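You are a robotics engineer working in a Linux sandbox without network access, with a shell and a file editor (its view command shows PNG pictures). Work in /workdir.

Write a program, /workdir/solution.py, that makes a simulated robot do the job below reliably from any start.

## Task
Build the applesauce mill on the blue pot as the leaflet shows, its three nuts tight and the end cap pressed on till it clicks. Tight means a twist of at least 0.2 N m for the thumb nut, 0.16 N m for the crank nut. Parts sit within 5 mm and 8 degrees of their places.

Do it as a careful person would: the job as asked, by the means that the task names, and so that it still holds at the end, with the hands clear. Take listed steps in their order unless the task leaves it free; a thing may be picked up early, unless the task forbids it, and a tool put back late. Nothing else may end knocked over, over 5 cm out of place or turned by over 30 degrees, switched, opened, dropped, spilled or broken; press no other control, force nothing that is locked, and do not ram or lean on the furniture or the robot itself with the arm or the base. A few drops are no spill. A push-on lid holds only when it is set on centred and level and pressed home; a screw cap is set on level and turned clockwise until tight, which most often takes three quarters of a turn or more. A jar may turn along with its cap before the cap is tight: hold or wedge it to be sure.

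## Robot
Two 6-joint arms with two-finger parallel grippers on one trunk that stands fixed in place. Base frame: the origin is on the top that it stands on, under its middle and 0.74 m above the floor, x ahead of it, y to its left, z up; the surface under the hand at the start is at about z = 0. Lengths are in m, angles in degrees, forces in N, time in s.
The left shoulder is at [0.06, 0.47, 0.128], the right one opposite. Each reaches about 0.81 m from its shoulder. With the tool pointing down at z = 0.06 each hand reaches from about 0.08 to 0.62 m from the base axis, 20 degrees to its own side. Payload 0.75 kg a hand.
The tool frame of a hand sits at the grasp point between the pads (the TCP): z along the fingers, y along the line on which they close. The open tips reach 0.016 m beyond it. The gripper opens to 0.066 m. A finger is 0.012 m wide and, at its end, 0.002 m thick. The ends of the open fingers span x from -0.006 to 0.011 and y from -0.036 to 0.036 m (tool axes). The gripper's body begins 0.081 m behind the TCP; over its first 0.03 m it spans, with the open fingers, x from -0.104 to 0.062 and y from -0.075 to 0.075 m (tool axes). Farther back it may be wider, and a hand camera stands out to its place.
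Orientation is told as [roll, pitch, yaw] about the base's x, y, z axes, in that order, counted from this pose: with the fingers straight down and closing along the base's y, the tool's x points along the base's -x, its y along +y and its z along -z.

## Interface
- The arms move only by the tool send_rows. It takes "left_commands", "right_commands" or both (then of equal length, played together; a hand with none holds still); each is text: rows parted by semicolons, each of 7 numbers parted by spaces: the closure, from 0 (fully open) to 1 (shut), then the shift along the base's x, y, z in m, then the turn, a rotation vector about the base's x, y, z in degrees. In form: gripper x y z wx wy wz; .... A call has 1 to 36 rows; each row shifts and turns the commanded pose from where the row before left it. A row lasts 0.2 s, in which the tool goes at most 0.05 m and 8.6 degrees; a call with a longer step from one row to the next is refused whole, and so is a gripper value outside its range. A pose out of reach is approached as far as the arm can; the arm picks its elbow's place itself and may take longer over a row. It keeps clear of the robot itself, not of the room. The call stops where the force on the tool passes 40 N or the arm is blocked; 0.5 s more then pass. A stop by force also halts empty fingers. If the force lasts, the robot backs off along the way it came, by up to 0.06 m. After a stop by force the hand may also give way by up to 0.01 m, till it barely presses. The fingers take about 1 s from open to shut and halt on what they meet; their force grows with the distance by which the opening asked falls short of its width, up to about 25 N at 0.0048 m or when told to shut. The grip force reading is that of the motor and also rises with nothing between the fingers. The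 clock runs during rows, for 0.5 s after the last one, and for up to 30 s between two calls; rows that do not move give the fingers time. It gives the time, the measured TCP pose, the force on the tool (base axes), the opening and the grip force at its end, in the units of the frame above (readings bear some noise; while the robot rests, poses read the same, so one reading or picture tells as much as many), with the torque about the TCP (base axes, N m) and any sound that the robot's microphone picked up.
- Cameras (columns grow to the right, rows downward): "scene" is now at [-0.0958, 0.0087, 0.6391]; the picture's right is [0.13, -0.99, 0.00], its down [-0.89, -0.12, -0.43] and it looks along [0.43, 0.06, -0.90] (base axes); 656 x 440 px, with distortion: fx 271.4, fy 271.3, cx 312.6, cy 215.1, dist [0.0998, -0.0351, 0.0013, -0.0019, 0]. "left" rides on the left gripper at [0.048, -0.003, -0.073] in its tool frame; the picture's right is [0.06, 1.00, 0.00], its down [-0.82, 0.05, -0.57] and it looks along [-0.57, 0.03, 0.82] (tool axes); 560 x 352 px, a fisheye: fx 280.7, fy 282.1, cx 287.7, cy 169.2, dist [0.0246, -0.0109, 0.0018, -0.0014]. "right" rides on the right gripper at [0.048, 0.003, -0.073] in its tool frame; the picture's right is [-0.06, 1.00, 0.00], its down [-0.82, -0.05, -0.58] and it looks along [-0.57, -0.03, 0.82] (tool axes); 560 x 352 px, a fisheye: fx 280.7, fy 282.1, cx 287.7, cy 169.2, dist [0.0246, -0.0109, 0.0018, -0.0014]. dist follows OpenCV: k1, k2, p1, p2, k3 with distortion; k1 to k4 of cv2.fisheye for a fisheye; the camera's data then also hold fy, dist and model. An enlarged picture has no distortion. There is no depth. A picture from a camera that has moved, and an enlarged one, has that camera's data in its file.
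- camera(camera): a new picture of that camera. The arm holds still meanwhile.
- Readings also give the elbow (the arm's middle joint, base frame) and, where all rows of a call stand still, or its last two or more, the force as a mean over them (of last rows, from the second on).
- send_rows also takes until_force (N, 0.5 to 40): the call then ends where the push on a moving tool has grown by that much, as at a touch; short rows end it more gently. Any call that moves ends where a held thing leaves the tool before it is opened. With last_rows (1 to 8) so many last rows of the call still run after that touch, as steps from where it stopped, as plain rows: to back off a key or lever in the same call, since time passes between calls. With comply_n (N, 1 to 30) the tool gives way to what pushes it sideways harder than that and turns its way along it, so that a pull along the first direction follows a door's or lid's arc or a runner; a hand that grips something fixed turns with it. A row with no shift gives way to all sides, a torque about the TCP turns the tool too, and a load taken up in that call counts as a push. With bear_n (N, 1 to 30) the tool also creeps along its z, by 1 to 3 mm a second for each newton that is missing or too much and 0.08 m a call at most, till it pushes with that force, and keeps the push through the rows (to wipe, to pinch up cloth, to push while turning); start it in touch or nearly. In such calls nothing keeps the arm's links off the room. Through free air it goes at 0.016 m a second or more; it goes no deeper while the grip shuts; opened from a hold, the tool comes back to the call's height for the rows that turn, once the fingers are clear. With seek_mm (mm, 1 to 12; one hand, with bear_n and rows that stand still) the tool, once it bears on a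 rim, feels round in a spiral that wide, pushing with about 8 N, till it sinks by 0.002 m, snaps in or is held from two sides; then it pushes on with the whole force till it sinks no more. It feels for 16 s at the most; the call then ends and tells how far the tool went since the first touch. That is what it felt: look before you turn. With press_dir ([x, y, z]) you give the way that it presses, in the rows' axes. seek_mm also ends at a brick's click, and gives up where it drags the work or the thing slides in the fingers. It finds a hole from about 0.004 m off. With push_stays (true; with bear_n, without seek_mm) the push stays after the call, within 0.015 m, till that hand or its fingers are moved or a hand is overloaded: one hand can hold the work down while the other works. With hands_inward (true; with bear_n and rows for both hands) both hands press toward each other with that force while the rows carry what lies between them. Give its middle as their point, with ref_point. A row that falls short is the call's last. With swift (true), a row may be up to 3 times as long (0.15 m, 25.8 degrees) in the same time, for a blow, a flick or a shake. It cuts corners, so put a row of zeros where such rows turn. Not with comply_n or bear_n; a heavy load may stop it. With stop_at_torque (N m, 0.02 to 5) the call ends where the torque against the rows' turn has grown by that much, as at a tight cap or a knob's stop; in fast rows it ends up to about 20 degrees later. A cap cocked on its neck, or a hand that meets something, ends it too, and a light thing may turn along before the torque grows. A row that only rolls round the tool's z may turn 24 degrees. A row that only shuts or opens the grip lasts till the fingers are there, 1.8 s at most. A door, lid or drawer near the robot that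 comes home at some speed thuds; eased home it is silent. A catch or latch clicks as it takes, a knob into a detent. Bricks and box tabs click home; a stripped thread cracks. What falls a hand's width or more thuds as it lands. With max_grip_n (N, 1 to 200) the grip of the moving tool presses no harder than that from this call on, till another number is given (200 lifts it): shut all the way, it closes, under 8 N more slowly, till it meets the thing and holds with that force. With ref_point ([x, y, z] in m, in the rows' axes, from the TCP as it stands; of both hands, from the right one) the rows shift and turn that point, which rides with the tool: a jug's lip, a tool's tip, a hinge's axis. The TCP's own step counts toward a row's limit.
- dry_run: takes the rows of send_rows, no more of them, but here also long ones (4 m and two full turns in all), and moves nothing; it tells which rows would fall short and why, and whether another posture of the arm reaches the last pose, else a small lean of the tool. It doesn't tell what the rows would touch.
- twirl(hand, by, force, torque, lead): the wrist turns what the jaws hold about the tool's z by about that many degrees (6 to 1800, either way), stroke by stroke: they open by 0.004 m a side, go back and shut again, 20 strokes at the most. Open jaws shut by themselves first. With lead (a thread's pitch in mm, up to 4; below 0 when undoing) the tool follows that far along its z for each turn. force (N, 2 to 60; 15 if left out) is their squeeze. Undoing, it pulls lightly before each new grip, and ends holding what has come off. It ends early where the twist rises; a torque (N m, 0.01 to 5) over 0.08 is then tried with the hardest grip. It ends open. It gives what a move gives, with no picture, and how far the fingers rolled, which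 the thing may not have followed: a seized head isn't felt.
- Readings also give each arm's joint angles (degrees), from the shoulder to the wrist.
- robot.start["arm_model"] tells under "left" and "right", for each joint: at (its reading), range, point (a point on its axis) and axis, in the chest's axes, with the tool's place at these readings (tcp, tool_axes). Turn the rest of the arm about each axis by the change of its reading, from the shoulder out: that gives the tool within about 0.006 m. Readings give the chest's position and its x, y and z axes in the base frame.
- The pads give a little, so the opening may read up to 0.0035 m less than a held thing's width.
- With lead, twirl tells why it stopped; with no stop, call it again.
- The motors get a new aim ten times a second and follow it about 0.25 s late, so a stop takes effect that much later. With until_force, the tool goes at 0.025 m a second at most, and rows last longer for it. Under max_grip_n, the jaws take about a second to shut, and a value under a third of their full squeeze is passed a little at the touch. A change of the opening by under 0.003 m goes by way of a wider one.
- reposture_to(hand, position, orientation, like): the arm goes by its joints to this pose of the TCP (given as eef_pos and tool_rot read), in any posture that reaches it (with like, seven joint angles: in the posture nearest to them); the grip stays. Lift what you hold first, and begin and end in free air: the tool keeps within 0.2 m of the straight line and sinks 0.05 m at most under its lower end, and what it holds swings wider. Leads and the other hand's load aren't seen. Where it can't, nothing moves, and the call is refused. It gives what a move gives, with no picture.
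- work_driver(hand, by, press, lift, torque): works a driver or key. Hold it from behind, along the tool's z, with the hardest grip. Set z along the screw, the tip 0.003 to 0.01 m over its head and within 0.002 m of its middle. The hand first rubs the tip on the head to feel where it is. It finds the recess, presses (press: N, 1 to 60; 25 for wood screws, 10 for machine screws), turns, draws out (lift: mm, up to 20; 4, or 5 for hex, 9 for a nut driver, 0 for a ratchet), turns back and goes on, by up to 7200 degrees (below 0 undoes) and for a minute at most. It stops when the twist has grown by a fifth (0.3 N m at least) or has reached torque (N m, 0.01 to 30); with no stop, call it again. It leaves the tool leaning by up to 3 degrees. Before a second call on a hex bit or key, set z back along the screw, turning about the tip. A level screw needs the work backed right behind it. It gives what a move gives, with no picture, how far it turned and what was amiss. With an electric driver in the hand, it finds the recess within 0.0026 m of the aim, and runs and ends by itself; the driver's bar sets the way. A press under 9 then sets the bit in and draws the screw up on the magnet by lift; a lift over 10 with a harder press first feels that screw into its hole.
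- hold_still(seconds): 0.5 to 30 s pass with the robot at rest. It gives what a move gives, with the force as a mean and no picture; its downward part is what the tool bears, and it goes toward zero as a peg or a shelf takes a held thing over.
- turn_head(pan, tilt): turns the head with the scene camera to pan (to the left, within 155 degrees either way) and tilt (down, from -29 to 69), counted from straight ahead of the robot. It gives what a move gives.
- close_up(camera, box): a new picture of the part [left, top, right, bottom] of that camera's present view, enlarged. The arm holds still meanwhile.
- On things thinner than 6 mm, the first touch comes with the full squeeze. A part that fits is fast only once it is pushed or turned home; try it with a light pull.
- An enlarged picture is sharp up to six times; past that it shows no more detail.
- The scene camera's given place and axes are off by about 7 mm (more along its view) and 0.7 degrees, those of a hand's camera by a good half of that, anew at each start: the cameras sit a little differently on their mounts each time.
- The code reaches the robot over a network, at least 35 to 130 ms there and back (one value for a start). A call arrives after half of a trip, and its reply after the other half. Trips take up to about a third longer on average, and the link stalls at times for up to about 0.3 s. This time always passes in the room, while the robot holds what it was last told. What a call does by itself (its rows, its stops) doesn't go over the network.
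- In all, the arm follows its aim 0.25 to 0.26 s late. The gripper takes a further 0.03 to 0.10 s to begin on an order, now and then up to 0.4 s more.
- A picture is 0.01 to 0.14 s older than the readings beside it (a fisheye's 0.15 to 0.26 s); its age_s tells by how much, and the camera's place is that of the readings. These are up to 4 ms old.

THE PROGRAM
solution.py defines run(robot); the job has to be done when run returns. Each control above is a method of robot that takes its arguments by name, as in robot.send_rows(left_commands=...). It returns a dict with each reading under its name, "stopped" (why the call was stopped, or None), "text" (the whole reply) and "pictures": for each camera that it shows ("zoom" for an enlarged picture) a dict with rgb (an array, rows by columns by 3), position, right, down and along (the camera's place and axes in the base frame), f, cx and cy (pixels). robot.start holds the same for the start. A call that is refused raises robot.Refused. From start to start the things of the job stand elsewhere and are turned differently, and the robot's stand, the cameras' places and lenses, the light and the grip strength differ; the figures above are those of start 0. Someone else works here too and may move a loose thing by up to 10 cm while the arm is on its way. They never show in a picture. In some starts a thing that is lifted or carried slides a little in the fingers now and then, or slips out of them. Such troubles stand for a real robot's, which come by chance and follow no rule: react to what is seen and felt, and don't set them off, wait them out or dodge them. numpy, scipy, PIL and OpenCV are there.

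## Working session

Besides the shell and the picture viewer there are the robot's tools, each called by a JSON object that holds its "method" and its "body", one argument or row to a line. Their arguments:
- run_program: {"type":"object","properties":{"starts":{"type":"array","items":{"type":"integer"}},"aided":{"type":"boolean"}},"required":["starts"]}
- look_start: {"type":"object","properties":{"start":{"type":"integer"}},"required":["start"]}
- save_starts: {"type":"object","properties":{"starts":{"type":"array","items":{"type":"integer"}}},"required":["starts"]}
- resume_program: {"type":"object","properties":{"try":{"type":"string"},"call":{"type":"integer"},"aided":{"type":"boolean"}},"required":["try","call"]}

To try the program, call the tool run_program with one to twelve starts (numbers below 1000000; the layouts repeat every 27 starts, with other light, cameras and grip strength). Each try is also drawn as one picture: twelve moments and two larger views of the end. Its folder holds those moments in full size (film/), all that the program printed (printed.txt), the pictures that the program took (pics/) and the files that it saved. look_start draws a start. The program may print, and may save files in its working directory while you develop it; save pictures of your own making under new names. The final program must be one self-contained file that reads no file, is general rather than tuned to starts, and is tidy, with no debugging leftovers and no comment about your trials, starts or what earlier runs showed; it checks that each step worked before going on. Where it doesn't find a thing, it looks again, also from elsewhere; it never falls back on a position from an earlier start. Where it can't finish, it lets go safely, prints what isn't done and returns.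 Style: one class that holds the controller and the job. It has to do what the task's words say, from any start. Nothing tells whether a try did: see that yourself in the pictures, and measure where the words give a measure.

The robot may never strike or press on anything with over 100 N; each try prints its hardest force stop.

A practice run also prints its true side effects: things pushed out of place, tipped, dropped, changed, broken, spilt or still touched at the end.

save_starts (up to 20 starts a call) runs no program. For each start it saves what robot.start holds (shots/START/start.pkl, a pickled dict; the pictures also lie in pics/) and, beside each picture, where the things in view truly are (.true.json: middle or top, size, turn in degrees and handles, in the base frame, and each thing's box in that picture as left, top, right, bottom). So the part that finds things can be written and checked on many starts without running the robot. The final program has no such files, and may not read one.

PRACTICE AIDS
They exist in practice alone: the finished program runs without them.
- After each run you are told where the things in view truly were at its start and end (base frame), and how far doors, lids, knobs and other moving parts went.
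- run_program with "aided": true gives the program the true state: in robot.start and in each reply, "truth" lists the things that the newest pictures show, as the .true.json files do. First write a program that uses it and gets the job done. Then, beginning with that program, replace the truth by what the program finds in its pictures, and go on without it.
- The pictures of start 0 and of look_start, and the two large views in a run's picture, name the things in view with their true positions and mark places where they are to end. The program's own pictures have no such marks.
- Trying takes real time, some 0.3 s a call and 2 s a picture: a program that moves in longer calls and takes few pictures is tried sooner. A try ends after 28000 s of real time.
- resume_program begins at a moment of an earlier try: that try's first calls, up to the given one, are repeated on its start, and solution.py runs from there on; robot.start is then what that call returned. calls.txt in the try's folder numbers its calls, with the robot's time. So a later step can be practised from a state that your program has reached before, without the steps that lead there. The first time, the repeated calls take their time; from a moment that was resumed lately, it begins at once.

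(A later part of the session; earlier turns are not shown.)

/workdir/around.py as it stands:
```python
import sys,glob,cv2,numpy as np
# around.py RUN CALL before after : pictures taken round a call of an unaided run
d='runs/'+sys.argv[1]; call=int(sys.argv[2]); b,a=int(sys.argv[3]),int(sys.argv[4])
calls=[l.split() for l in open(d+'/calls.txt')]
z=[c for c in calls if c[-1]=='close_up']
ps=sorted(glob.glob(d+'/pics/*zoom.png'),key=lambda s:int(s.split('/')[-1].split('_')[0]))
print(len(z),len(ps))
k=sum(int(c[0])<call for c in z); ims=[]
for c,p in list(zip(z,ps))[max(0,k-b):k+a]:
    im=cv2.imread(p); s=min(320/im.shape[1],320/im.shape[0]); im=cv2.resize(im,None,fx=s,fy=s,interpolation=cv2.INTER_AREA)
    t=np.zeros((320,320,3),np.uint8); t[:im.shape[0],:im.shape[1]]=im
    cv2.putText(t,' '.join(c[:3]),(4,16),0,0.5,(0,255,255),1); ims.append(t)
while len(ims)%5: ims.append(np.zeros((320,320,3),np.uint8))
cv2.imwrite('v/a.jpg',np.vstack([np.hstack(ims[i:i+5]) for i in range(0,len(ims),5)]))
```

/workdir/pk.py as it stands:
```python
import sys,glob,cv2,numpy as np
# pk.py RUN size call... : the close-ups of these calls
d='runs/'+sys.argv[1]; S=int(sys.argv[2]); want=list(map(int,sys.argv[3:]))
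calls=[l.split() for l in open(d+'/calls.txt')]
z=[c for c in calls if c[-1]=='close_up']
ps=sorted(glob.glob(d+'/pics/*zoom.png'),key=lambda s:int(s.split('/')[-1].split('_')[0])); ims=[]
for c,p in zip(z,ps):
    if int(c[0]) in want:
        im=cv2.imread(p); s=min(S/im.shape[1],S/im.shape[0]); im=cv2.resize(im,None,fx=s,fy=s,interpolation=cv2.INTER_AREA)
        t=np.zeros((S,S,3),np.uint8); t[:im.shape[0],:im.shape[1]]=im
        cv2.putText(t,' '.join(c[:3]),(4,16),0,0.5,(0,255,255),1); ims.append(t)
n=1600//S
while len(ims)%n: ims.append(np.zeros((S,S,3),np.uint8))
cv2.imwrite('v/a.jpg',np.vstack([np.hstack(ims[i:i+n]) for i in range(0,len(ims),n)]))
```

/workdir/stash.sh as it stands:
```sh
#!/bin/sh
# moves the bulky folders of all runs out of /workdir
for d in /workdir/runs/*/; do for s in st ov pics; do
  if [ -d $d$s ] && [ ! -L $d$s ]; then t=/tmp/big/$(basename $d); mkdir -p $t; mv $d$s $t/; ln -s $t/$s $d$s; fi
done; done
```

{"method": "run_program", "body": {
  "starts": [387,388,390,391,392,393,394,397,398,399,400,401]
}}

```text
start 387: the program ran to its end; ended at 1467 s after 1007 calls; force stops 0; side effects: none; picture: runs/050_start387/film.png
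truly, at the start (base frame, m): enamel pot middle [0.283, 0.05, 0.04], turned 178.0 degrees; pot collar middle [0.247, -0.144, 0.009], turned 3.0 degrees; mill bowl middle [0.488, 0.428, 0.051], turned 100.0 degrees; sieve disc middle [0.397, 0.207, 0.011], turned 11.0 degrees; spindle middle [0.406, -0.309, 0.06], turned -90.0 degrees; sweep paddle middle [0.251, -0.314, 0.02], turned 14.0 degrees; spring middle [0.444, -0.016, 0.012], turned -40.0 degrees; thrust washer middle [0.304, 0.206, 0.004], turned -100.0 degrees; bridge bar middle [0.432, -0.149, 0.005], turned -91.0 degrees; bearing bush middle [0.19, 0.234, 0.009], turned 158.0 degrees; crank middle [0.537, -0.311, 0.025], turned -152.0 degrees; wooden grip middle [0.381, -0.133, 0.016], turned 167.0 degrees; thumb nut middle [0.333, 0.459, 0.007], turned 37.0 degrees; thumb nut middle [0.335, 0.394, 0.007], turned -101.0 degrees; crank nut middle [0.446, 0.034, 0.008], turned -7.0 degrees; end cap middle [0.494, 0.038, 0.008], turned 161.0 degrees
truly, at the end (base frame, m): enamel pot middle [0.283, 0.05, 0.04], turned 178.0 degrees; pot collar middle [0.285, 0.05, 0.083], turned 26.0 degrees; mill bowl middle [0.286, 0.05, 0.125], turned 2.0 degrees; sieve disc middle [0.288, 0.051, 0.089], turned -34.0 degrees; spindle middle [0.286, 0.05, 0.139], turned -82.0 degrees; sweep paddle middle [0.288, 0.05, 0.102], turned 8.0 degrees; spring middle [0.287, 0.051, 0.134], turned -21.0 degrees; thrust washer middle [0.285, 0.05, 0.149], turned 123.0 degrees; bridge bar middle [0.286, 0.051, 0.158], turned 2.0 degrees; bearing bush middle [0.285, 0.051, 0.163], turned 103.0 degrees; crank middle [0.252, 0.048, 0.195], turned -176.0 degrees; wooden grip middle [0.222, 0.046, 0.194], turned -113.0 degrees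; thumb nut middle [0.376, 0.054, 0.17], turned 10.0 degrees; thumb nut middle [0.196, 0.047, 0.17], turned 157.0 degrees; crank nut middle [0.283, 0.05, 0.19], turned -114.0 degrees; end cap middle [0.221, 0.045, 0.217], turned 152.0 degrees
The mill is built.

start 388: the program ran to its end; ended at 1685 s after 1120 calls; force stops 0; side effects: none; picture: runs/050_start388/film.png
truly, at the start (base frame, m): enamel pot middle [0.344, 0.093, 0.04], turned 2.0 degrees; pot collar middle [0.151, -0.105, 0.009], turned -88.0 degrees; mill bowl middle [0.387, 0.317, 0.051], turned 96.0 degrees; sieve disc middle [0.122, 0.092, 0.011], turned -71.0 degrees; spindle middle [0.552, -0.27, 0.06], turned -117.0 degrees; sweep paddle middle [0.24, -0.329, 0.02], turned 18.0 degrees; spring middle [0.286, -0.188, 0.012], turned 54.0 degrees; thrust washer middle [0.237, 0.328, 0.004], turned -10.0 degrees; bridge bar middle [0.428, -0.194, 0.005], turned 176.0 degrees; bearing bush middle [0.132, 0.365, 0.009], turned -179.0 degrees; crank middle [0.315, -0.068, 0.025], turned 126.0 degrees; wooden grip middle [0.443, -0.392, 0.016], turned -86.0 degrees; thumb nut middle [0.033, 0.25, 0.007], turned 111.0 degrees; thumb nut middle [0.265, 0.231, 0.007], turned 119.0 degrees; crank nut middle [0.417, -0.31, 0.008], turned -1.0 degrees; end cap middle [0.024, -0.242, 0.008], turned 7.0 degrees
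truly, at the end (base frame, m): enamel pot middle [0.345, 0.093, 0.04], turned 2.0 degrees; pot collar middle [0.346, 0.093, 0.083], turned -85.0 degrees; mill bowl middle [0.348, 0.094, 0.125], turned 2.0 degrees; sieve disc middle [0.35, 0.094, 0.089], turned -88.0 degrees; spindle middle [0.348, 0.093, 0.139], turned 1.0 degrees; sweep paddle middle [0.349, 0.093, 0.102], turned -177.0 degrees; spring middle [0.349, 0.093, 0.134], turned -163.0 degrees; thrust washer middle [0.348, 0.093, 0.149], turned 33.0 degrees; bridge bar middle [0.348, 0.093, 0.158], turned -178.0 degrees; bearing bush middle [0.347, 0.093, 0.163], turned -99.0 degrees; crank middle [0.314, 0.092, 0.195], turned -177.0 degrees; wooden grip middle [0.284, 0.09, 0.194], turned -36.0 degrees; thumb nut middle [0.258, 0.09, 0.17], turned 84.0 degrees; thumb nut middle [0.438, 0.097, 0.17], turned -51.0 degrees; crank nut middle [0.345, 0.093, 0.19], turned -172.0 degrees; end cap middle [0.283, 0.09, 0.218], turned 100.0 degrees
Setback: the second thumb nut is not where it was.
Setback: the cap is not where it was.
The mill is built.

start 390: the program ran to its end; ended at 1482 s after 1104 calls; force stops 0; side effects: none; picture: runs/050_start390/film.png
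truly, at the start (base frame, m): enamel pot middle [0.274, 0.068, 0.04], turned -87.0 degrees; pot collar middle [0.267, -0.151, 0.009], turned -93.0 degrees; mill bowl middle [0.385, 0.31, 0.051], turned -90.0 degrees; sieve disc middle [0.051, 0.179, 0.011], turned 171.0 degrees; sweep paddle middle [0.259, -0.333, 0.02], turned -81.0 degrees; spring middle [0.352, -0.299, 0.012], turned 101.0 degrees; thrust washer middle [0.385, 0.456, 0.004], turned -117.0 degrees; bridge bar middle [0.442, -0.191, 0.005], turned -101.0 degrees; bearing bush middle [0.151, 0.088, 0.009], turned 7.0 degrees; crank middle [0.553, -0.354, 0.025], turned 156.0 degrees; wooden grip middle [0.173, -0.293, 0.016], turned 63.0 degrees; thumb nut middle [0.094, 0.339, 0.007], turned 141.0 degrees; thumb nut middle [0.153, 0.325, 0.007], turned -150.0 degrees; crank nut middle [0.408, 0.109, 0.008], turned 74.0 degrees; end cap middle [0.119, 0.007, 0.008], turned 143.0 degrees; leaflet middle [0.599, 0.096, 0.133], turned -90.0 degrees
truly, at the end (base frame, m): enamel pot middle [0.274, 0.067, 0.04], turned -87.0 degrees; pot collar middle [0.275, 0.067, 0.083], turned -106.0 degrees; mill bowl middle [0.277, 0.066, 0.125], turned -88.0 degrees; sieve disc middle [0.277, 0.064, 0.089], turned -90.0 degrees; sweep paddle middle [0.277, 0.064, 0.102], turned 92.0 degrees; spring middle [0.277, 0.065, 0.134], turned -48.0 degrees; thrust washer middle [0.276, 0.066, 0.149], turned -46.0 degrees; bridge bar middle [0.277, 0.066, 0.158], turned 93.0 degrees; bearing bush middle [0.276, 0.067, 0.163], turned -76.0 degrees; crank middle [0.276, 0.1, 0.195], turned 90.0 degrees; wooden grip middle [0.275, 0.13, 0.194], turned 90.0 degrees; thumb nut middle [0.273, 0.155, 0.17], turned 82.0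 degrees; thumb nut middle [0.28, -0.024, 0.17], turned -119.0 degrees; crank nut middle [0.276, 0.068, 0.19], turned 12.0 degrees; end cap middle [0.275, 0.131, 0.218], turned 114.0 degrees; shipping label middle [0.283, 0.635, 0.075], turned -90.0 degrees
The mill is built.

start 391: the program ran to its end; ended at 1604 s after 1055 calls; force stops 0; side effects: none; picture: runs/050_start391/film.png
truly, at the start (base frame, m): enamel pot middle [0.257, 0.079, 0.04], turned -90.0 degrees; pot collar middle [0.266, -0.145, 0.009], turned -90.0 degrees; mill bowl middle [0.377, 0.357, 0.051], turned -89.0 degrees; sieve disc middle [0.13, 0.311, 0.011], turned -54.0 degrees; spindle middle [0.393, -0.315, 0.06], turned -82.0 degrees; sweep paddle middle [0.258, -0.33, 0.02], turned -66.0 degrees; spring middle [0.439, -0.417, 0.012], turned -63.0 degrees; thrust washer middle [0.263, 0.244, 0.004], turned -171.0 degrees; bridge bar middle [0.39, -0.162, 0.005], turned -93.0 degrees; bearing bush middle [0.099, 0.019, 0.009], turned 93.0 degrees; crank middle [0.418, 0.039, 0.025], turned 78.0 degrees; wooden grip middle [0.447, -0.184, 0.016], turned 34.0 degrees; thumb nut middle [0.237, 0.472, 0.007], turned -77.0 degrees; thumb nut middle [0.239, 0.364, 0.007], turned 134.0 degrees; crank nut middle [0.538, -0.217, 0.008], turned 96.0 degrees; end cap middle [0.467, -0.329, 0.008], turned -108.0 degrees
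truly, at the end (base frame, m): enamel pot middle [0.257, 0.079, 0.04], turned -91.0 degrees; pot collar middle [0.258, 0.08, 0.083], turned -65.0 degrees; mill bowl middle [0.259, 0.08, 0.125], turned -90.0 degrees; sieve disc middle [0.259, 0.079, 0.089], turned 6.0 degrees; sweep paddle middle [0.259, 0.079, 0.102], turned 87.0 degrees; spring middle [0.259, 0.08, 0.134], turned 103.0 degrees; thrust washer middle [0.26, 0.08, 0.149], turned -121.0 degrees; bridge bar middle [0.259, 0.08, 0.158], turned 90.0 degrees; bearing bush middle [0.259, 0.08, 0.163], turned -169.0 degrees; crank middle [0.26, 0.113, 0.196], turned 89.0 degrees; wooden grip middle [0.261, 0.143, 0.195], turned 77.0 degrees; thumb nut middle [0.259, -0.01, 0.17], turned -168.0 degrees; thumb nut middle [0.26, 0.17, 0.17], turned 157.0 degrees; crank nut middle [0.259, 0.082, 0.19], turned 81.0 degrees; end cap middle [0.261, 0.144, 0.219], turned 11.0 degrees; shipping label middle [0.283, 0.635, 0.075], turned -90.0 degrees
The mill is built.

start 392: the program ran to its end; ended at 1298 s after 972 calls; force stops 0; side effects: none; picture: runs/050_start392/film.png
truly, at the start (base frame, m): enamel pot middle [0.348, 0.075, 0.04], turned -90.0 degrees; pot collar middle [0.324, -0.134, 0.009], turned -88.0 degrees; mill bowl middle [0.401, 0.381, 0.051], turned -86.0 degrees; sieve disc middle [0.197, 0.19, 0.011], turned -76.0 degrees; spindle middle [0.374, -0.288, 0.06], turned -90.0 degrees; sweep paddle middle [0.145, -0.287, 0.02], turned -176.0 degrees; spring middle [0.476, -0.35, 0.012], turned 16.0 degrees; thrust washer middle [0.097, 0.366, 0.004], turned 161.0 degrees; bridge bar middle [0.452, -0.166, 0.005], turned -94.0 degrees; bearing bush middle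 [0.261, 0.37, 0.009], turned -97.0 degrees; crank middle [0.511, -0.094, 0.025], turned -95.0 degrees; wooden grip middle [0.541, -0.323, 0.016], turned 140.0 degrees; thumb nut middle [0.252, 0.309, 0.007], turned -20.0 degrees; thumb nut middle [0.368, 0.241, 0.007], turned 163.0 degrees; crank nut middle [0.577, -0.192, 0.008], turned 62.0 degrees; end cap middle [0.43, -0.33, 0.008], turned -66.0 degrees
truly, at the end (base frame, m): enamel pot middle [0.348, 0.075, 0.04], turned -90.0 degrees; pot collar middle [0.348, 0.073, 0.083], turned -135.0 degrees; mill bowl middle [0.347, 0.073, 0.125], turned -94.0 degrees; sieve disc middle [0.347, 0.072, 0.089], turned 9.0 degrees; spindle middle [0.347, 0.073, 0.139], turned -41.0 degrees; sweep paddle middle [0.347, 0.072, 0.102], turned -128.0 degrees; spring middle [0.347, 0.073, 0.134], turned 125.0 degrees; thrust washer middle [0.347, 0.073, 0.149], turned -124.0 degrees; bridge bar middle [0.346, 0.072, 0.158], turned -94.0 degrees; bearing bush middle [0.347, 0.073, 0.163], turned -152.0 degrees; crank middle [0.369, 0.099, 0.193], turned 49.0 degrees; wooden grip middle [0.541, -0.323, 0.016], turned 140.0 degrees; thumb nut middle [0.341, -0.017, 0.17], turned 39.0 degrees; thumb nut middle [0.353, 0.162, 0.17], turned 85.0 degrees; crank nut middle [0.353, 0.044, 0.176], turned -174.0 degrees; end cap middle [0.43, -0.33, 0.008], turned -66.0 degrees
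Setback: the crank nut is not between the fingers.
Setback: the crank nut is not between the fingers.
Setback: the crank nut is not between the fingers.
Setback: the crank nut is not between the fingers.
Setback: the crank nut is not between the fingers.
Setback: the crank nut is not between the fingers.
Not done: tighten the crank nut; line the crank up with the bar; fit the grip; fit the cap; press the cap on; leave the crank in line with the bar.

start 393: the program ran to its end; ended at 1467 s after 1009 calls; force stops 0; side effects: none; picture: runs/050_start393/film.png
truly, at the start (base frame, m): enamel pot middle [0.386, 0.141, 0.04], turned 159.0 degrees; pot collar middle [0.316, -0.095, 0.009], turned -90.0 degrees; mill bowl middle [0.44, 0.387, 0.051], turned -91.0 degrees; sieve disc middle [0.154, 0.324, 0.011], turned -86.0 degrees; spindle middle [0.533, -0.159, 0.06], turned -120.0 degrees; sweep paddle middle [0.232, -0.261, 0.02], turned -127.0 degrees; spring middle [0.368, -0.293, 0.012], turned -67.0 degrees; thrust washer middle [0.267, 0.384, 0.004], turned 109.0 degrees; bridge bar middle [0.446, -0.11, 0.005], turned -90.0 degrees; bearing bush middle [0.204, 0.424, 0.009], turned -41.0 degrees; crank middle [0.168, 0.149, 0.025], turned 3.0 degrees; wooden grip middle [0.497, -0.056, 0.016], turned 101.0 degrees; thumb nut middle [0.22, 0.528, 0.007], turned 111.0 degrees; thumb nut middle [0.274, 0.309, 0.007], turned 85.0 degrees; crank nut middle [0.448, -0.262, 0.008], turned -109.0 degrees; end cap middle [0.407, -0.326, 0.008], turned -97.0 degrees
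truly, at the end (base frame, m): enamel pot middle [0.386, 0.141, 0.04], turned 159.0 degrees; pot collar middle [0.388, 0.14, 0.083], turned -22.0 degrees; mill bowl middle [0.389, 0.141, 0.125], turned 161.0 degrees; sieve disc middle [0.391, 0.14, 0.089], turned -130.0 degrees; spindle middle [0.389, 0.142, 0.139], turned -18.0 degrees; sweep paddle middle [0.391, 0.141, 0.102], turned -18.0 degrees; spring middle [0.39, 0.141, 0.134], turned -11.0 degrees; thrust washer middle [0.389, 0.142, 0.149], turned 106.0 degrees; bridge bar middle [0.389, 0.142, 0.158], turned 161.0 degrees; bearing bush middle [0.389, 0.142, 0.163], turned -53.0 degrees; crank middle [0.358, 0.154, 0.195], turned 160.0 degrees; wooden grip middle [0.33, 0.165, 0.194], turned 174.0 degrees; thumb nut middle [0.474, 0.111, 0.17], turned 9.0 degrees; thumb nut middle [0.304, 0.171, 0.17], turned -39.0 degrees; crank nut middle [0.387, 0.143, 0.19], turned 70.0 degrees; end cap middle [0.329, 0.165, 0.218], turned -89.0 degrees
Setback: the left arm was stopped: stopped in row 9 (left hand): the held thing left the tool; the commanded pose is now the measured one.
The mill is built.

start 394: the program ran to its end; ended at 1441 s after 998 calls; force stops 0; side effects: none; picture: runs/050_start394/film.png
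truly, at the start (base frame, m): enamel pot middle [0.252, 0.06, 0.04], turned -12.0 degrees; pot collar middle [0.266, -0.145, 0.009], turned -90.0 degrees; mill bowl middle [0.379, 0.332, 0.051], turned -91.0 degrees; sieve disc middle [0.085, 0.269, 0.011], turned 99.0 degrees; spindle middle [0.475, -0.281, 0.06], turned -74.0 degrees; sweep paddle middle [0.261, -0.331, 0.02], turned -174.0 degrees; spring middle [0.403, -0.428, 0.012], turned 148.0 degrees; thrust washer middle [0.463, 0.48, 0.004], turned -105.0 degrees; bridge bar middle [0.391, -0.205, 0.005], turned -89.0 degrees; bearing bush middle [0.261, 0.22, 0.009], turned 22.0 degrees; crank middle [0.441, -0.102, 0.025], turned -95.0 degrees; wooden grip middle [0.543, -0.225, 0.016], turned 65.0 degrees; thumb nut middle [0.16, 0.371, 0.007], turned -168.0 degrees; thumb nut middle [0.228, 0.448, 0.007], turned 14.0 degrees; crank nut middle [0.147, -0.279, 0.008], turned -42.0 degrees; end cap middle [0.459, -0.379, 0.008], turned 106.0 degrees
truly, at the end (base frame, m): enamel pot middle [0.252, 0.06, 0.04], turned -12.0 degrees; pot collar middle [0.253, 0.06, 0.083], turned -60.0 degrees; mill bowl middle [0.255, 0.059, 0.125], turned -158.0 degrees; sieve disc middle [0.255, 0.06, 0.089], turned 122.0 degrees; spindle middle [0.255, 0.06, 0.139], turned -39.0 degrees; sweep paddle middle [0.255, 0.059, 0.102], turned -39.0 degrees; thrust washer middle [0.255, 0.059, 0.149], turned -90.0 degrees; bridge bar middle [0.256, 0.058, 0.158], turned -158.0 degrees; bearing bush middle [0.261, 0.22, 0.009], turned 22.0 degrees; crank middle [0.441, -0.102, 0.025], turned -95.0 degrees; wooden grip middle [0.543, -0.225, 0.016], turned 65.0 degrees; thumb nut middle [0.089, 0.433, 0.007], turned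 -167.0 degrees; thumb nut middle [0.171, 0.025, 0.17], turned -76.0 degrees; crank nut middle [0.147, -0.279, 0.008], turned -42.0 degrees; end cap middle [0.459, -0.379, 0.008], turned 106.0 degrees; shipping label middle [0.283, 0.635, 0.075], turned -90.0 degrees
Setback: the second thumb nut is not where it was.
Setback: the second thumb nut is nowhere to be seen.
Setback: the second thumb nut is nowhere to be seen.
Setback: the second thumb nut is nowhere to be seen.
Setback: the second thumb nut is nowhere to be seen.
Setback: the second thumb nut is nowhere to be seen.
Not done: fit the second thumb nut; tighten the second thumb nut; line the bar up with the pot's handles; fit the bush; fit the crank; fit the crank nut; tighten the crank nut; line the crank up with the bar; fit the grip; fit the cap; press the cap on; leave the crank in line with the bar.

start 397: the program ran to its end; ended at 1554 s after 1073 calls; force stops 0; side effects: none; picture: runs/050_start397/film.png
truly, at the start (base frame, m): enamel pot middle [0.334, 0.141, 0.04], turned -91.0 degrees; pot collar middle [0.25, -0.092, 0.009], turned -84.0 degrees; mill bowl middle [0.385, 0.434, 0.051], turned -98.0 degrees; sieve disc middle [0.121, 0.087, 0.011], turned 55.0 degrees; spindle middle [0.548, -0.186, 0.06], turned -90.0 degrees; sweep paddle middle [0.187, -0.282, 0.02], turned 117.0 degrees; spring middle [0.276, -0.325, 0.012], turned -146.0 degrees; thrust washer middle [0.043, 0.277, 0.004], turned 134.0 degrees; bridge bar middle [0.429, -0.116, 0.005], turned -101.0 degrees; bearing bush middle [0.191, 0.417, 0.009], turned 74.0 degrees; crank middle [0.527, -0.28, 0.025], turned 166.0 degrees; wooden grip middle [0.403, -0.289, 0.016], turned -84.0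 degrees; thumb nut middle [0.249, 0.508, 0.007], turned -120.0 degrees; thumb nut middle [0.249, 0.421, 0.007], turned -114.0 degrees; crank nut middle [0.457, 0.045, 0.008], turned 156.0 degrees; end cap middle [0.407, -0.367, 0.008], turned -22.0 degrees
truly, at the end (base frame, m): enamel pot middle [0.335, 0.14, 0.04], turned -91.0 degrees; pot collar middle [0.336, 0.139, 0.083], turned -22.0 degrees; mill bowl middle [0.338, 0.139, 0.125], turned -91.0 degrees; sieve disc middle [0.337, 0.137, 0.089], turned 125.0 degrees; spindle middle [0.337, 0.14, 0.139], turned 175.0 degrees; sweep paddle middle [0.338, 0.138, 0.102], turned 84.0 degrees; spring middle [0.337, 0.139, 0.134], turned -163.0 degrees; thrust washer middle [0.337, 0.14, 0.149], turned 79.0 degrees; bridge bar middle [0.337, 0.14, 0.158], turned 89.0 degrees; bearing bush middle [0.337, 0.141, 0.163], turned -35.0 degrees; crank middle [0.338, 0.174, 0.195], turned 88.0 degrees; wooden grip middle [0.339, 0.204, 0.193], turned -12.0 degrees; thumb nut middle [0.336, 0.049, 0.17], turned -165.0 degrees; thumb nut middle [0.34, 0.229, 0.17], turned -114.0 degrees; crank nut middle [0.337, 0.143, 0.19], turned 113.0 degrees; end cap middle [0.339, 0.205, 0.217], turned 50.0 degrees
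The mill is built.

start 398: the program ran to its end; ended at 1582 s after 1065 calls; force stops 0; side effects: none; picture: runs/050_start398/film.png
truly, at the start (base frame, m): enamel pot middle [0.377, 0.072, 0.04], turned 92.0 degrees; pot collar middle [0.177, -0.111, 0.009], turned -74.0 degrees; mill bowl middle [0.378, 0.342, 0.051], turned 88.0 degrees; sieve disc middle [0.139, 0.067, 0.011], turned 94.0 degrees; spindle middle [0.584, -0.244, 0.06], turned -96.0 degrees; sweep paddle middle [0.146, -0.318, 0.02], turned -36.0 degrees; spring middle [0.435, -0.404, 0.012], turned -114.0 degrees; thrust washer middle [0.166, 0.197, 0.004], turned 61.0 degrees; bridge bar middle [0.387, -0.193, 0.005], turned -88.0 degrees; bearing bush middle [0.209, 0.37, 0.009], turned 138.0 degrees; crank middle [0.45, -0.106, 0.025], turned -93.0 degrees; wooden grip middle [0.313, -0.382, 0.016], turned -115.0 degrees; thumb nut middle [0.088, 0.234, 0.007], turned 144.0 degrees; thumb nut middle [0.233, 0.192, 0.007], turned -53.0 degrees; crank nut middle [0.46, -0.343, 0.008], turned 142.0 degrees; end cap middle [0.363, -0.367, 0.008], turned -116.0 degrees
truly, at the end (base frame, m): enamel pot middle [0.378, 0.073, 0.04], turned 92.0 degrees; pot collar middle [0.38, 0.072, 0.083], turned -92.0 degrees; mill bowl middle [0.38, 0.071, 0.125], turned 83.0 degrees; sieve disc middle [0.38, 0.069, 0.089], turned 174.0 degrees; sweep paddle middle [0.38, 0.07, 0.102], turned -103.0 degrees; spring middle [0.38, 0.07, 0.134], turned -155.0 degrees; thrust washer middle [0.38, 0.071, 0.149], turned 10.0 degrees; bridge bar middle [0.38, 0.071, 0.158], turned -97.0 degrees; bearing bush middle [0.38, 0.072, 0.163], turned 48.0 degrees; crank middle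 [0.384, 0.105, 0.195], turned 84.0 degrees; wooden grip middle [0.388, 0.135, 0.194], turned -82.0 degrees; thumb nut middle [0.368, -0.018, 0.17], turned -161.0 degrees; thumb nut middle [0.392, 0.16, 0.17], turned 30.0 degrees; crank nut middle [0.381, 0.074, 0.19], turned 86.0 degrees; end cap middle [0.388, 0.136, 0.218], turned -75.0 degrees; shipping label middle [0.283, 0.635, 0.075], turned -90.0 degrees
The mill is built.

start 399: the program ran to its end; ended at 1719 s after 1135 calls; force stops 0; side effects: none; picture: runs/050_start399/film.png
truly, at the start (base frame, m): enamel pot middle [0.403, 0.091, 0.04], turned -178.0 degrees; pot collar middle [0.316, -0.095, 0.009], turned -90.0 degrees; mill bowl middle [0.443, 0.395, 0.051], turned -90.0 degrees; sieve disc middle [0.265, 0.275, 0.011], turned -113.0 degrees; spindle middle [0.521, -0.274, 0.06], turned -73.0 degrees; sweep paddle middle [0.126, -0.237, 0.02], turned -68.0 degrees; spring middle [0.596, -0.237, 0.012], turned -57.0 degrees; thrust washer middle [0.422, 0.211, 0.004], turned 104.0 degrees; bridge bar middle [0.446, -0.11, 0.005], turned -90.0 degrees; bearing bush middle [0.145, 0.313, 0.009], turned 87.0 degrees; crank middle [0.502, -0.07, 0.025], turned -90.0 degrees; wooden grip middle [0.502, -0.175, 0.016], turned 1.0 degrees; thumb nut middle [0.184, 0.57, 0.007], turned -26.0 degrees; thumb nut middle [0.237, 0.401, 0.007], turned -20.0 degrees; crank nut middle [0.63, -0.169, 0.008], turned -68.0 degrees; end cap middle [0.409, -0.336, 0.008], turned -14.0 degrees
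truly, at the end (base frame, m): enamel pot middle [0.403, 0.091, 0.04], turned -178.0 degrees; pot collar middle [0.405, 0.091, 0.083], turned 2.0 degrees; mill bowl middle [0.407, 0.092, 0.125], turned -177.0 degrees; sieve disc middle [0.409, 0.092, 0.089], turned -159.0 degrees; spindle middle [0.407, 0.092, 0.139], turned 94.0 degrees; sweep paddle middle [0.408, 0.092, 0.102], turned 3.0 degrees; thrust washer middle [0.407, 0.092, 0.149], turned 12.0 degrees; bridge bar middle [0.407, 0.092, 0.158], turned 4.0 degrees; bearing bush middle [0.406, 0.092, 0.163], turned 82.0 degrees; crank middle [0.373, 0.089, 0.195], turned -176.0 degrees; wooden grip middle [0.343, 0.087, 0.194], turned 53.0 degrees; thumb nut middle [0.496, 0.097, 0.17], turned -158.0 degrees; thumb nut middle [0.317, 0.087, 0.17], turned -59.0 degrees; crank nut middle [0.404, 0.092, 0.19], turned 120.0 degrees; end cap middle [0.342, 0.087, 0.218], turned 2.0 degrees; blue pop stick middle [0.274, -0.675, 0.047], turned -90.0 degrees
Setback: the collar is not where it was.
The mill is built.

start 400: the program ran to its end; ended at 1511 s after 1135 calls; force stops 0; side effects: none; picture: runs/050_start400/film.png
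truly, at the start (base frame, m): enamel pot middle [0.338, 0.159, 0.04], turned -96.0 degrees; pot collar middle [0.313, -0.082, 0.009], turned -95.0 degrees; mill bowl middle [0.421, 0.418, 0.051], turned -94.0 degrees; sieve disc middle [0.264, 0.392, 0.011], turned 89.0 degrees; spindle middle [0.488, -0.323, 0.06], turned -98.0 degrees; sweep paddle middle [0.345, -0.282, 0.02], turned -115.0 degrees; spring middle [0.497, -0.175, 0.012], turned 22.0 degrees; thrust washer middle [0.192, 0.51, 0.004], turned 32.0 degrees; bridge bar middle [0.442, -0.11, 0.005], turned -89.0 degrees; bearing bush middle [0.283, 0.52, 0.009], turned -163.0 degrees; crank middle [0.487, 0.23, 0.025], turned -49.0 degrees; wooden grip middle [0.217, -0.22, 0.016], turned -134.0 degrees; thumb nut middle [0.035, 0.327, 0.007], turned -96.0 degrees; thumb nut middle [0.193, 0.296, 0.007], turned 146.0 degrees; crank nut middle [0.567, -0.258, 0.008], turned 55.0 degrees; end cap middle [0.451, 0.042, 0.008], turned -92.0 degrees
truly, at the end (base frame, m): enamel pot middle [0.338, 0.159, 0.04], turned -96.0 degrees; pot collar middle [0.34, 0.158, 0.083], turned -42.0 degrees; mill bowl middle [0.341, 0.157, 0.125], turned -97.0 degrees; sieve disc middle [0.341, 0.155, 0.089], turned 101.0 degrees; sweep paddle middle [0.341, 0.155, 0.102], turned 77.0 degrees; spring middle [0.34, 0.155, 0.134], turned -125.0 degrees; thrust washer middle [0.34, 0.157, 0.149], turned 82.0 degrees; bridge bar middle [0.34, 0.156, 0.158], turned 83.0 degrees; bearing bush middle [0.34, 0.157, 0.163], turned 140.0 degrees; crank middle [0.344, 0.189, 0.196], turned 82.0 degrees; wooden grip middle [0.348, 0.219, 0.194], turned -95.0 degrees; thumb nut middle [0.352, 0.246, 0.17], turned 4.0 degrees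; thumb nut middle [0.33, 0.068, 0.17], turned -156.0 degrees; crank nut middle [0.34, 0.158, 0.19], turned 170.0 degrees; end cap middle [0.202, -0.005, 0.008], turned -94.0 degrees; blue pop stick middle [0.274, -0.675, 0.047], turned -90.0 degrees
Setback: the left hand finds no free way.
Setback: the left hand finds no free way.
Setback: the left hand finds no free way.
Setback: the left hand finds no free way.
Setback: the left hand finds no free way.
Setback: the left hand finds no free way.
Not done: fit the cap; press the cap on; leave the crank in line with the bar.

start 401: the program ran to its end; ended at 1502 s after 1105 calls; force stops 0; side effects: none; picture: runs/050_start401/film.png
truly, at the start (base frame, m): enamel pot middle [0.316, 0.134, 0.04], turned -88.0 degrees; pot collar middle [0.305, -0.075, 0.009], turned -92.0 degrees; mill bowl middle [0.564, 0.462, 0.051], turned 10.0 degrees; sieve disc middle [0.352, 0.323, 0.011], turned -165.0 degrees; spindle middle [0.584, -0.265, 0.06], turned -101.0 degrees; sweep paddle middle [0.21, -0.229, 0.02], turned 103.0 degrees; spring middle [0.398, -0.28, 0.012], turned -76.0 degrees; thrust washer middle [0.337, 0.49, 0.004], turned -125.0 degrees; bridge bar middle [0.436, -0.109, 0.005], turned -83.0 degrees; bearing bush middle [0.273, 0.436, 0.009], turned 151.0 degrees; crank middle [0.64, -0.171, 0.025], turned 151.0 degrees; wooden grip middle [0.502, -0.013, 0.016], turned -4.0 degrees; thumb nut middle [0.108, 0.342, 0.007], turned 140.0 degrees; thumb nut middle [0.443, 0.256, 0.007], turned 127.0 degrees; crank nut middle [0.448, -0.286, 0.008], turned -68.0 degrees; end cap middle [0.125, -0.258, 0.008], turned -118.0 degrees
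truly, at the end (base frame, m): enamel pot middle [0.316, 0.134, 0.04], turned -88.0 degrees; pot collar middle [0.317, 0.133, 0.083], turned -45.0 degrees; mill bowl middle [0.318, 0.133, 0.125], turned 91.0 degrees; sieve disc middle [0.318, 0.132, 0.089], turned -147.0 degrees; spindle middle [0.318, 0.134, 0.139], turned 96.0 degrees; sweep paddle middle [0.318, 0.132, 0.102], turned -85.0 degrees; spring middle [0.319, 0.133, 0.134], turned 118.0 degrees; thrust washer middle [0.318, 0.134, 0.149], turned -43.0 degrees; bridge bar middle [0.317, 0.134, 0.158], turned -89.0 degrees; bearing bush middle [0.317, 0.134, 0.163], turned 79.0 degrees; crank middle [0.314, 0.167, 0.196], turned 94.0 degrees; wooden grip middle [0.312, 0.197, 0.194], turned 39.0 degrees; thumb nut middle [0.317, 0.223, 0.17], turned -125.0 degrees; thumb nut middle [0.32, 0.043, 0.17], turned 88.0 degrees; crank nut middle [0.317, 0.136, 0.19], turned 61.0 degrees; end cap middle [0.311, 0.198, 0.218], turned -99.0 degrees
The mill is built.
```

```bash
cd /workdir; ./stash.sh; for s in 392 394 400 393; do echo $s $(grep hold_still runs/050_start$s/calls.txt | cut -d' ' -f1); done; python3 around.py 050_start392 $(grep hold_still runs/050_start392/calls.txt | head -1 | cut -d' ' -f1) 20 0
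```

```text
392 846 869 891 914 936 958
394 556 635 728 808 889 983
400 1103 1105 1107 1109 1111 1113
393 77
271 271
```

View /workdir/v/a.jpg

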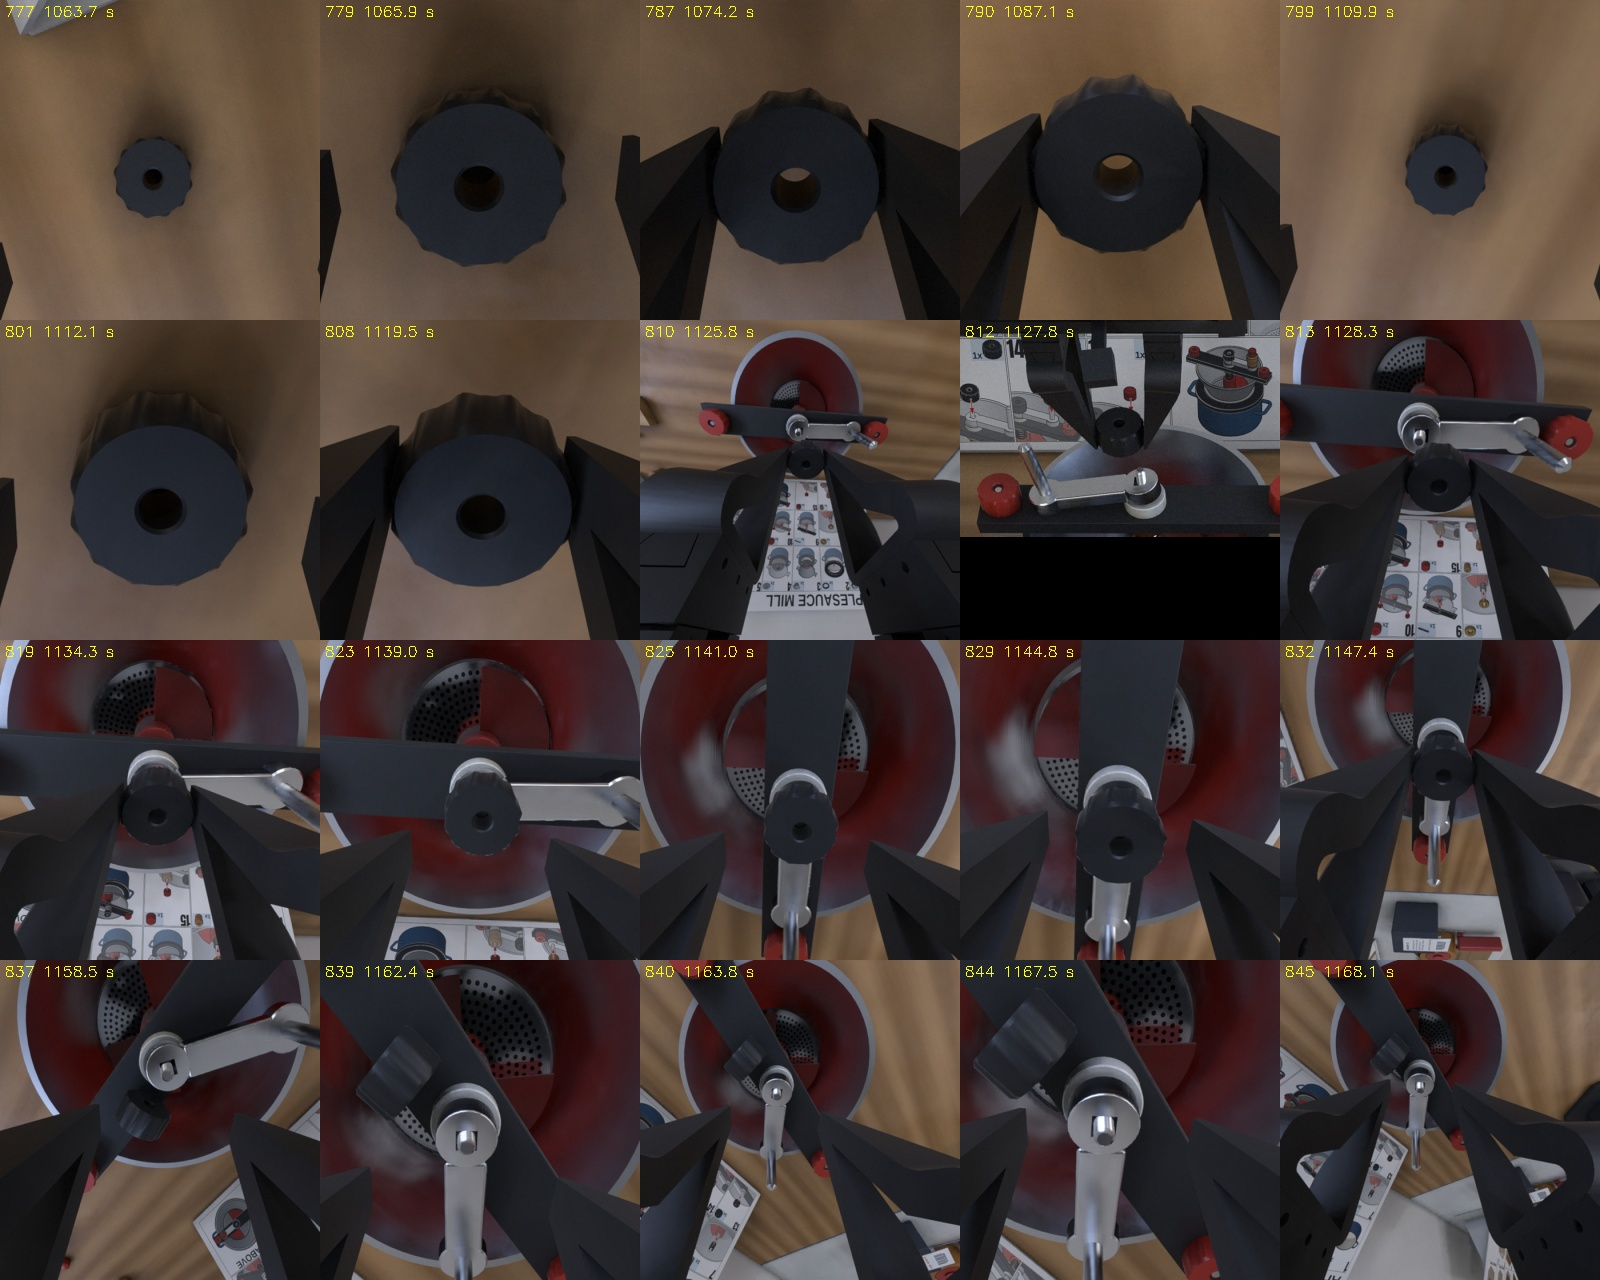

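View /workdir/runs/050_start400/film.png

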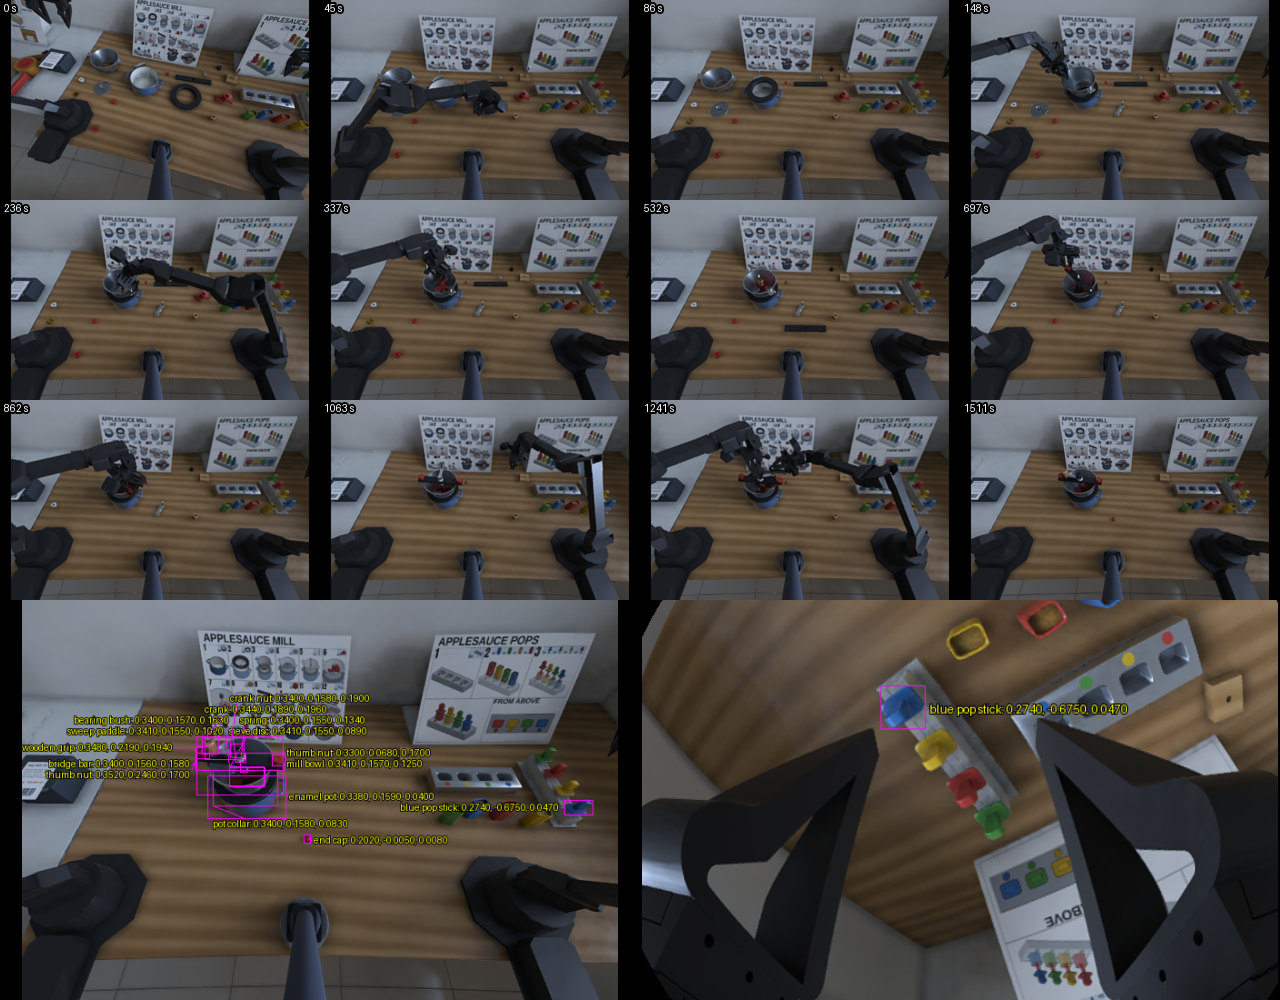

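```bash
cd /workdir && python3 around.py 050_start400 1103 10 0 >/dev/null; cp v/a.jpg v/a1.jpg; python3 around.py 050_start394 556 3 2 >/dev/null; cp v/a.jpg v/a2.jpg; python3 pk.py 050_start392 533 819 823 829; cp v/a.jpg v/a3.jpg; python3 -c "
import cv2,numpy as np
cv2.imwrite('v/a.jpg',np.vstack([cv2.imread(f'v/a{i}.jpg')[:,:1599] for i in (1,2,3)]))"; sed -n 1075,1135p runs/050_start400/calls.txt | tr '\n' ';'; echo;  sed -n 812,838p runs/050_start392/calls.txt | tr '\n' ';'
```

```text
1075 1420.0 s send_rows;1076 1420.9 s send_rows;1077 1422.1 s send_rows;1078 1423.2 s send_rows;1079 1424.4 s send_rows;1080 1425.6 s send_rows;1081 1426.7 s send_rows;1082 1427.9 s send_rows;1083 1429.1 s send_rows;1084 1429.1 s close_up;1085 1430.6 s send_rows;1086 1431.5 s send_rows;1087 1433.7 s send_rows;1088 1433.8 s close_up;1089 1439.0 s send_rows;1090 1439.8 s reposture_to;1091 1439.8 s close_up;1092 1446.4 s send_rows;1093 1446.4 s close_up;1094 1448.5 s send_rows;1095 1448.5 s close_up;1096 1449.6 s send_rows;1097 1450.8 s send_rows;1098 1451.7 s send_rows;1099 1452.7 s send_rows;1100 1453.7 s send_rows;1101 1455.6 s send_rows;1102 1455.7 s close_up;1103 1458.5 s hold_still;1104 1459.2 s reposture_to;1105 1462.1 s hold_still;1106 1462.9 s reposture_to;1107 1465.7 s hold_still;1108 1466.5 s reposture_to;1109 1469.3 s hold_still;1110 1470.1 s reposture_to;1111 1472.9 s hold_still;1112 1473.7 s reposture_to;1113 1476.5 s hold_still;1114 1477.3 s reposture_to;1115 1483.6 s send_rows;1116 1484.4 s reposture_to;1117 1485.6 s send_rows;1118 1486.3 s reposture_to;1119 1486.4 s close_up;1120 1486.5 s close_up;1121 1486.5 s close_up;1122 1486.6 s close_up;1123 1486.6 s close_up;1124 1486.7 s close_up;1125 1486.8 s close_up;1126 1487.0 s close_up;1127 1495.6 s send_rows;1128 1495.6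 s close_up;1129 1497.5 s send_rows;1130 1498.7 s send_rows;1131 1499.7 s send_rows;1132 1500.6 s send_rows;1133 1502.8 s send_rows;1134 1510.2 s send_rows;1135 1511.0 s reposture_to;
812 1127.8 s close_up;813 1128.3 s close_up;814 1129.9 s send_rows;815 1130.9 s send_rows;816 1131.9 s send_rows;817 1133.0 s send_rows;818 1134.2 s send_rows;819 1134.3 s close_up;820 1135.7 s send_rows;821 1136.7 s send_rows;822 1138.9 s send_rows;823 1139.0 s close_up;824 1141.0 s send_rows;825 1141.0 s close_up;826 1142.7 s send_rows;827 1143.6 s send_rows;828 1144.8 s send_rows;829 1144.8 s close_up;830 1146.4 s send_rows;831 1147.3 s send_rows;832 1147.4 s close_up;833 1154.7 s send_rows;834 1155.6 s send_rows;835 1156.6 s send_rows;836 1158.4 s send_rows;837 1158.5 s close_up;838 1162.3 s send_rows;
```

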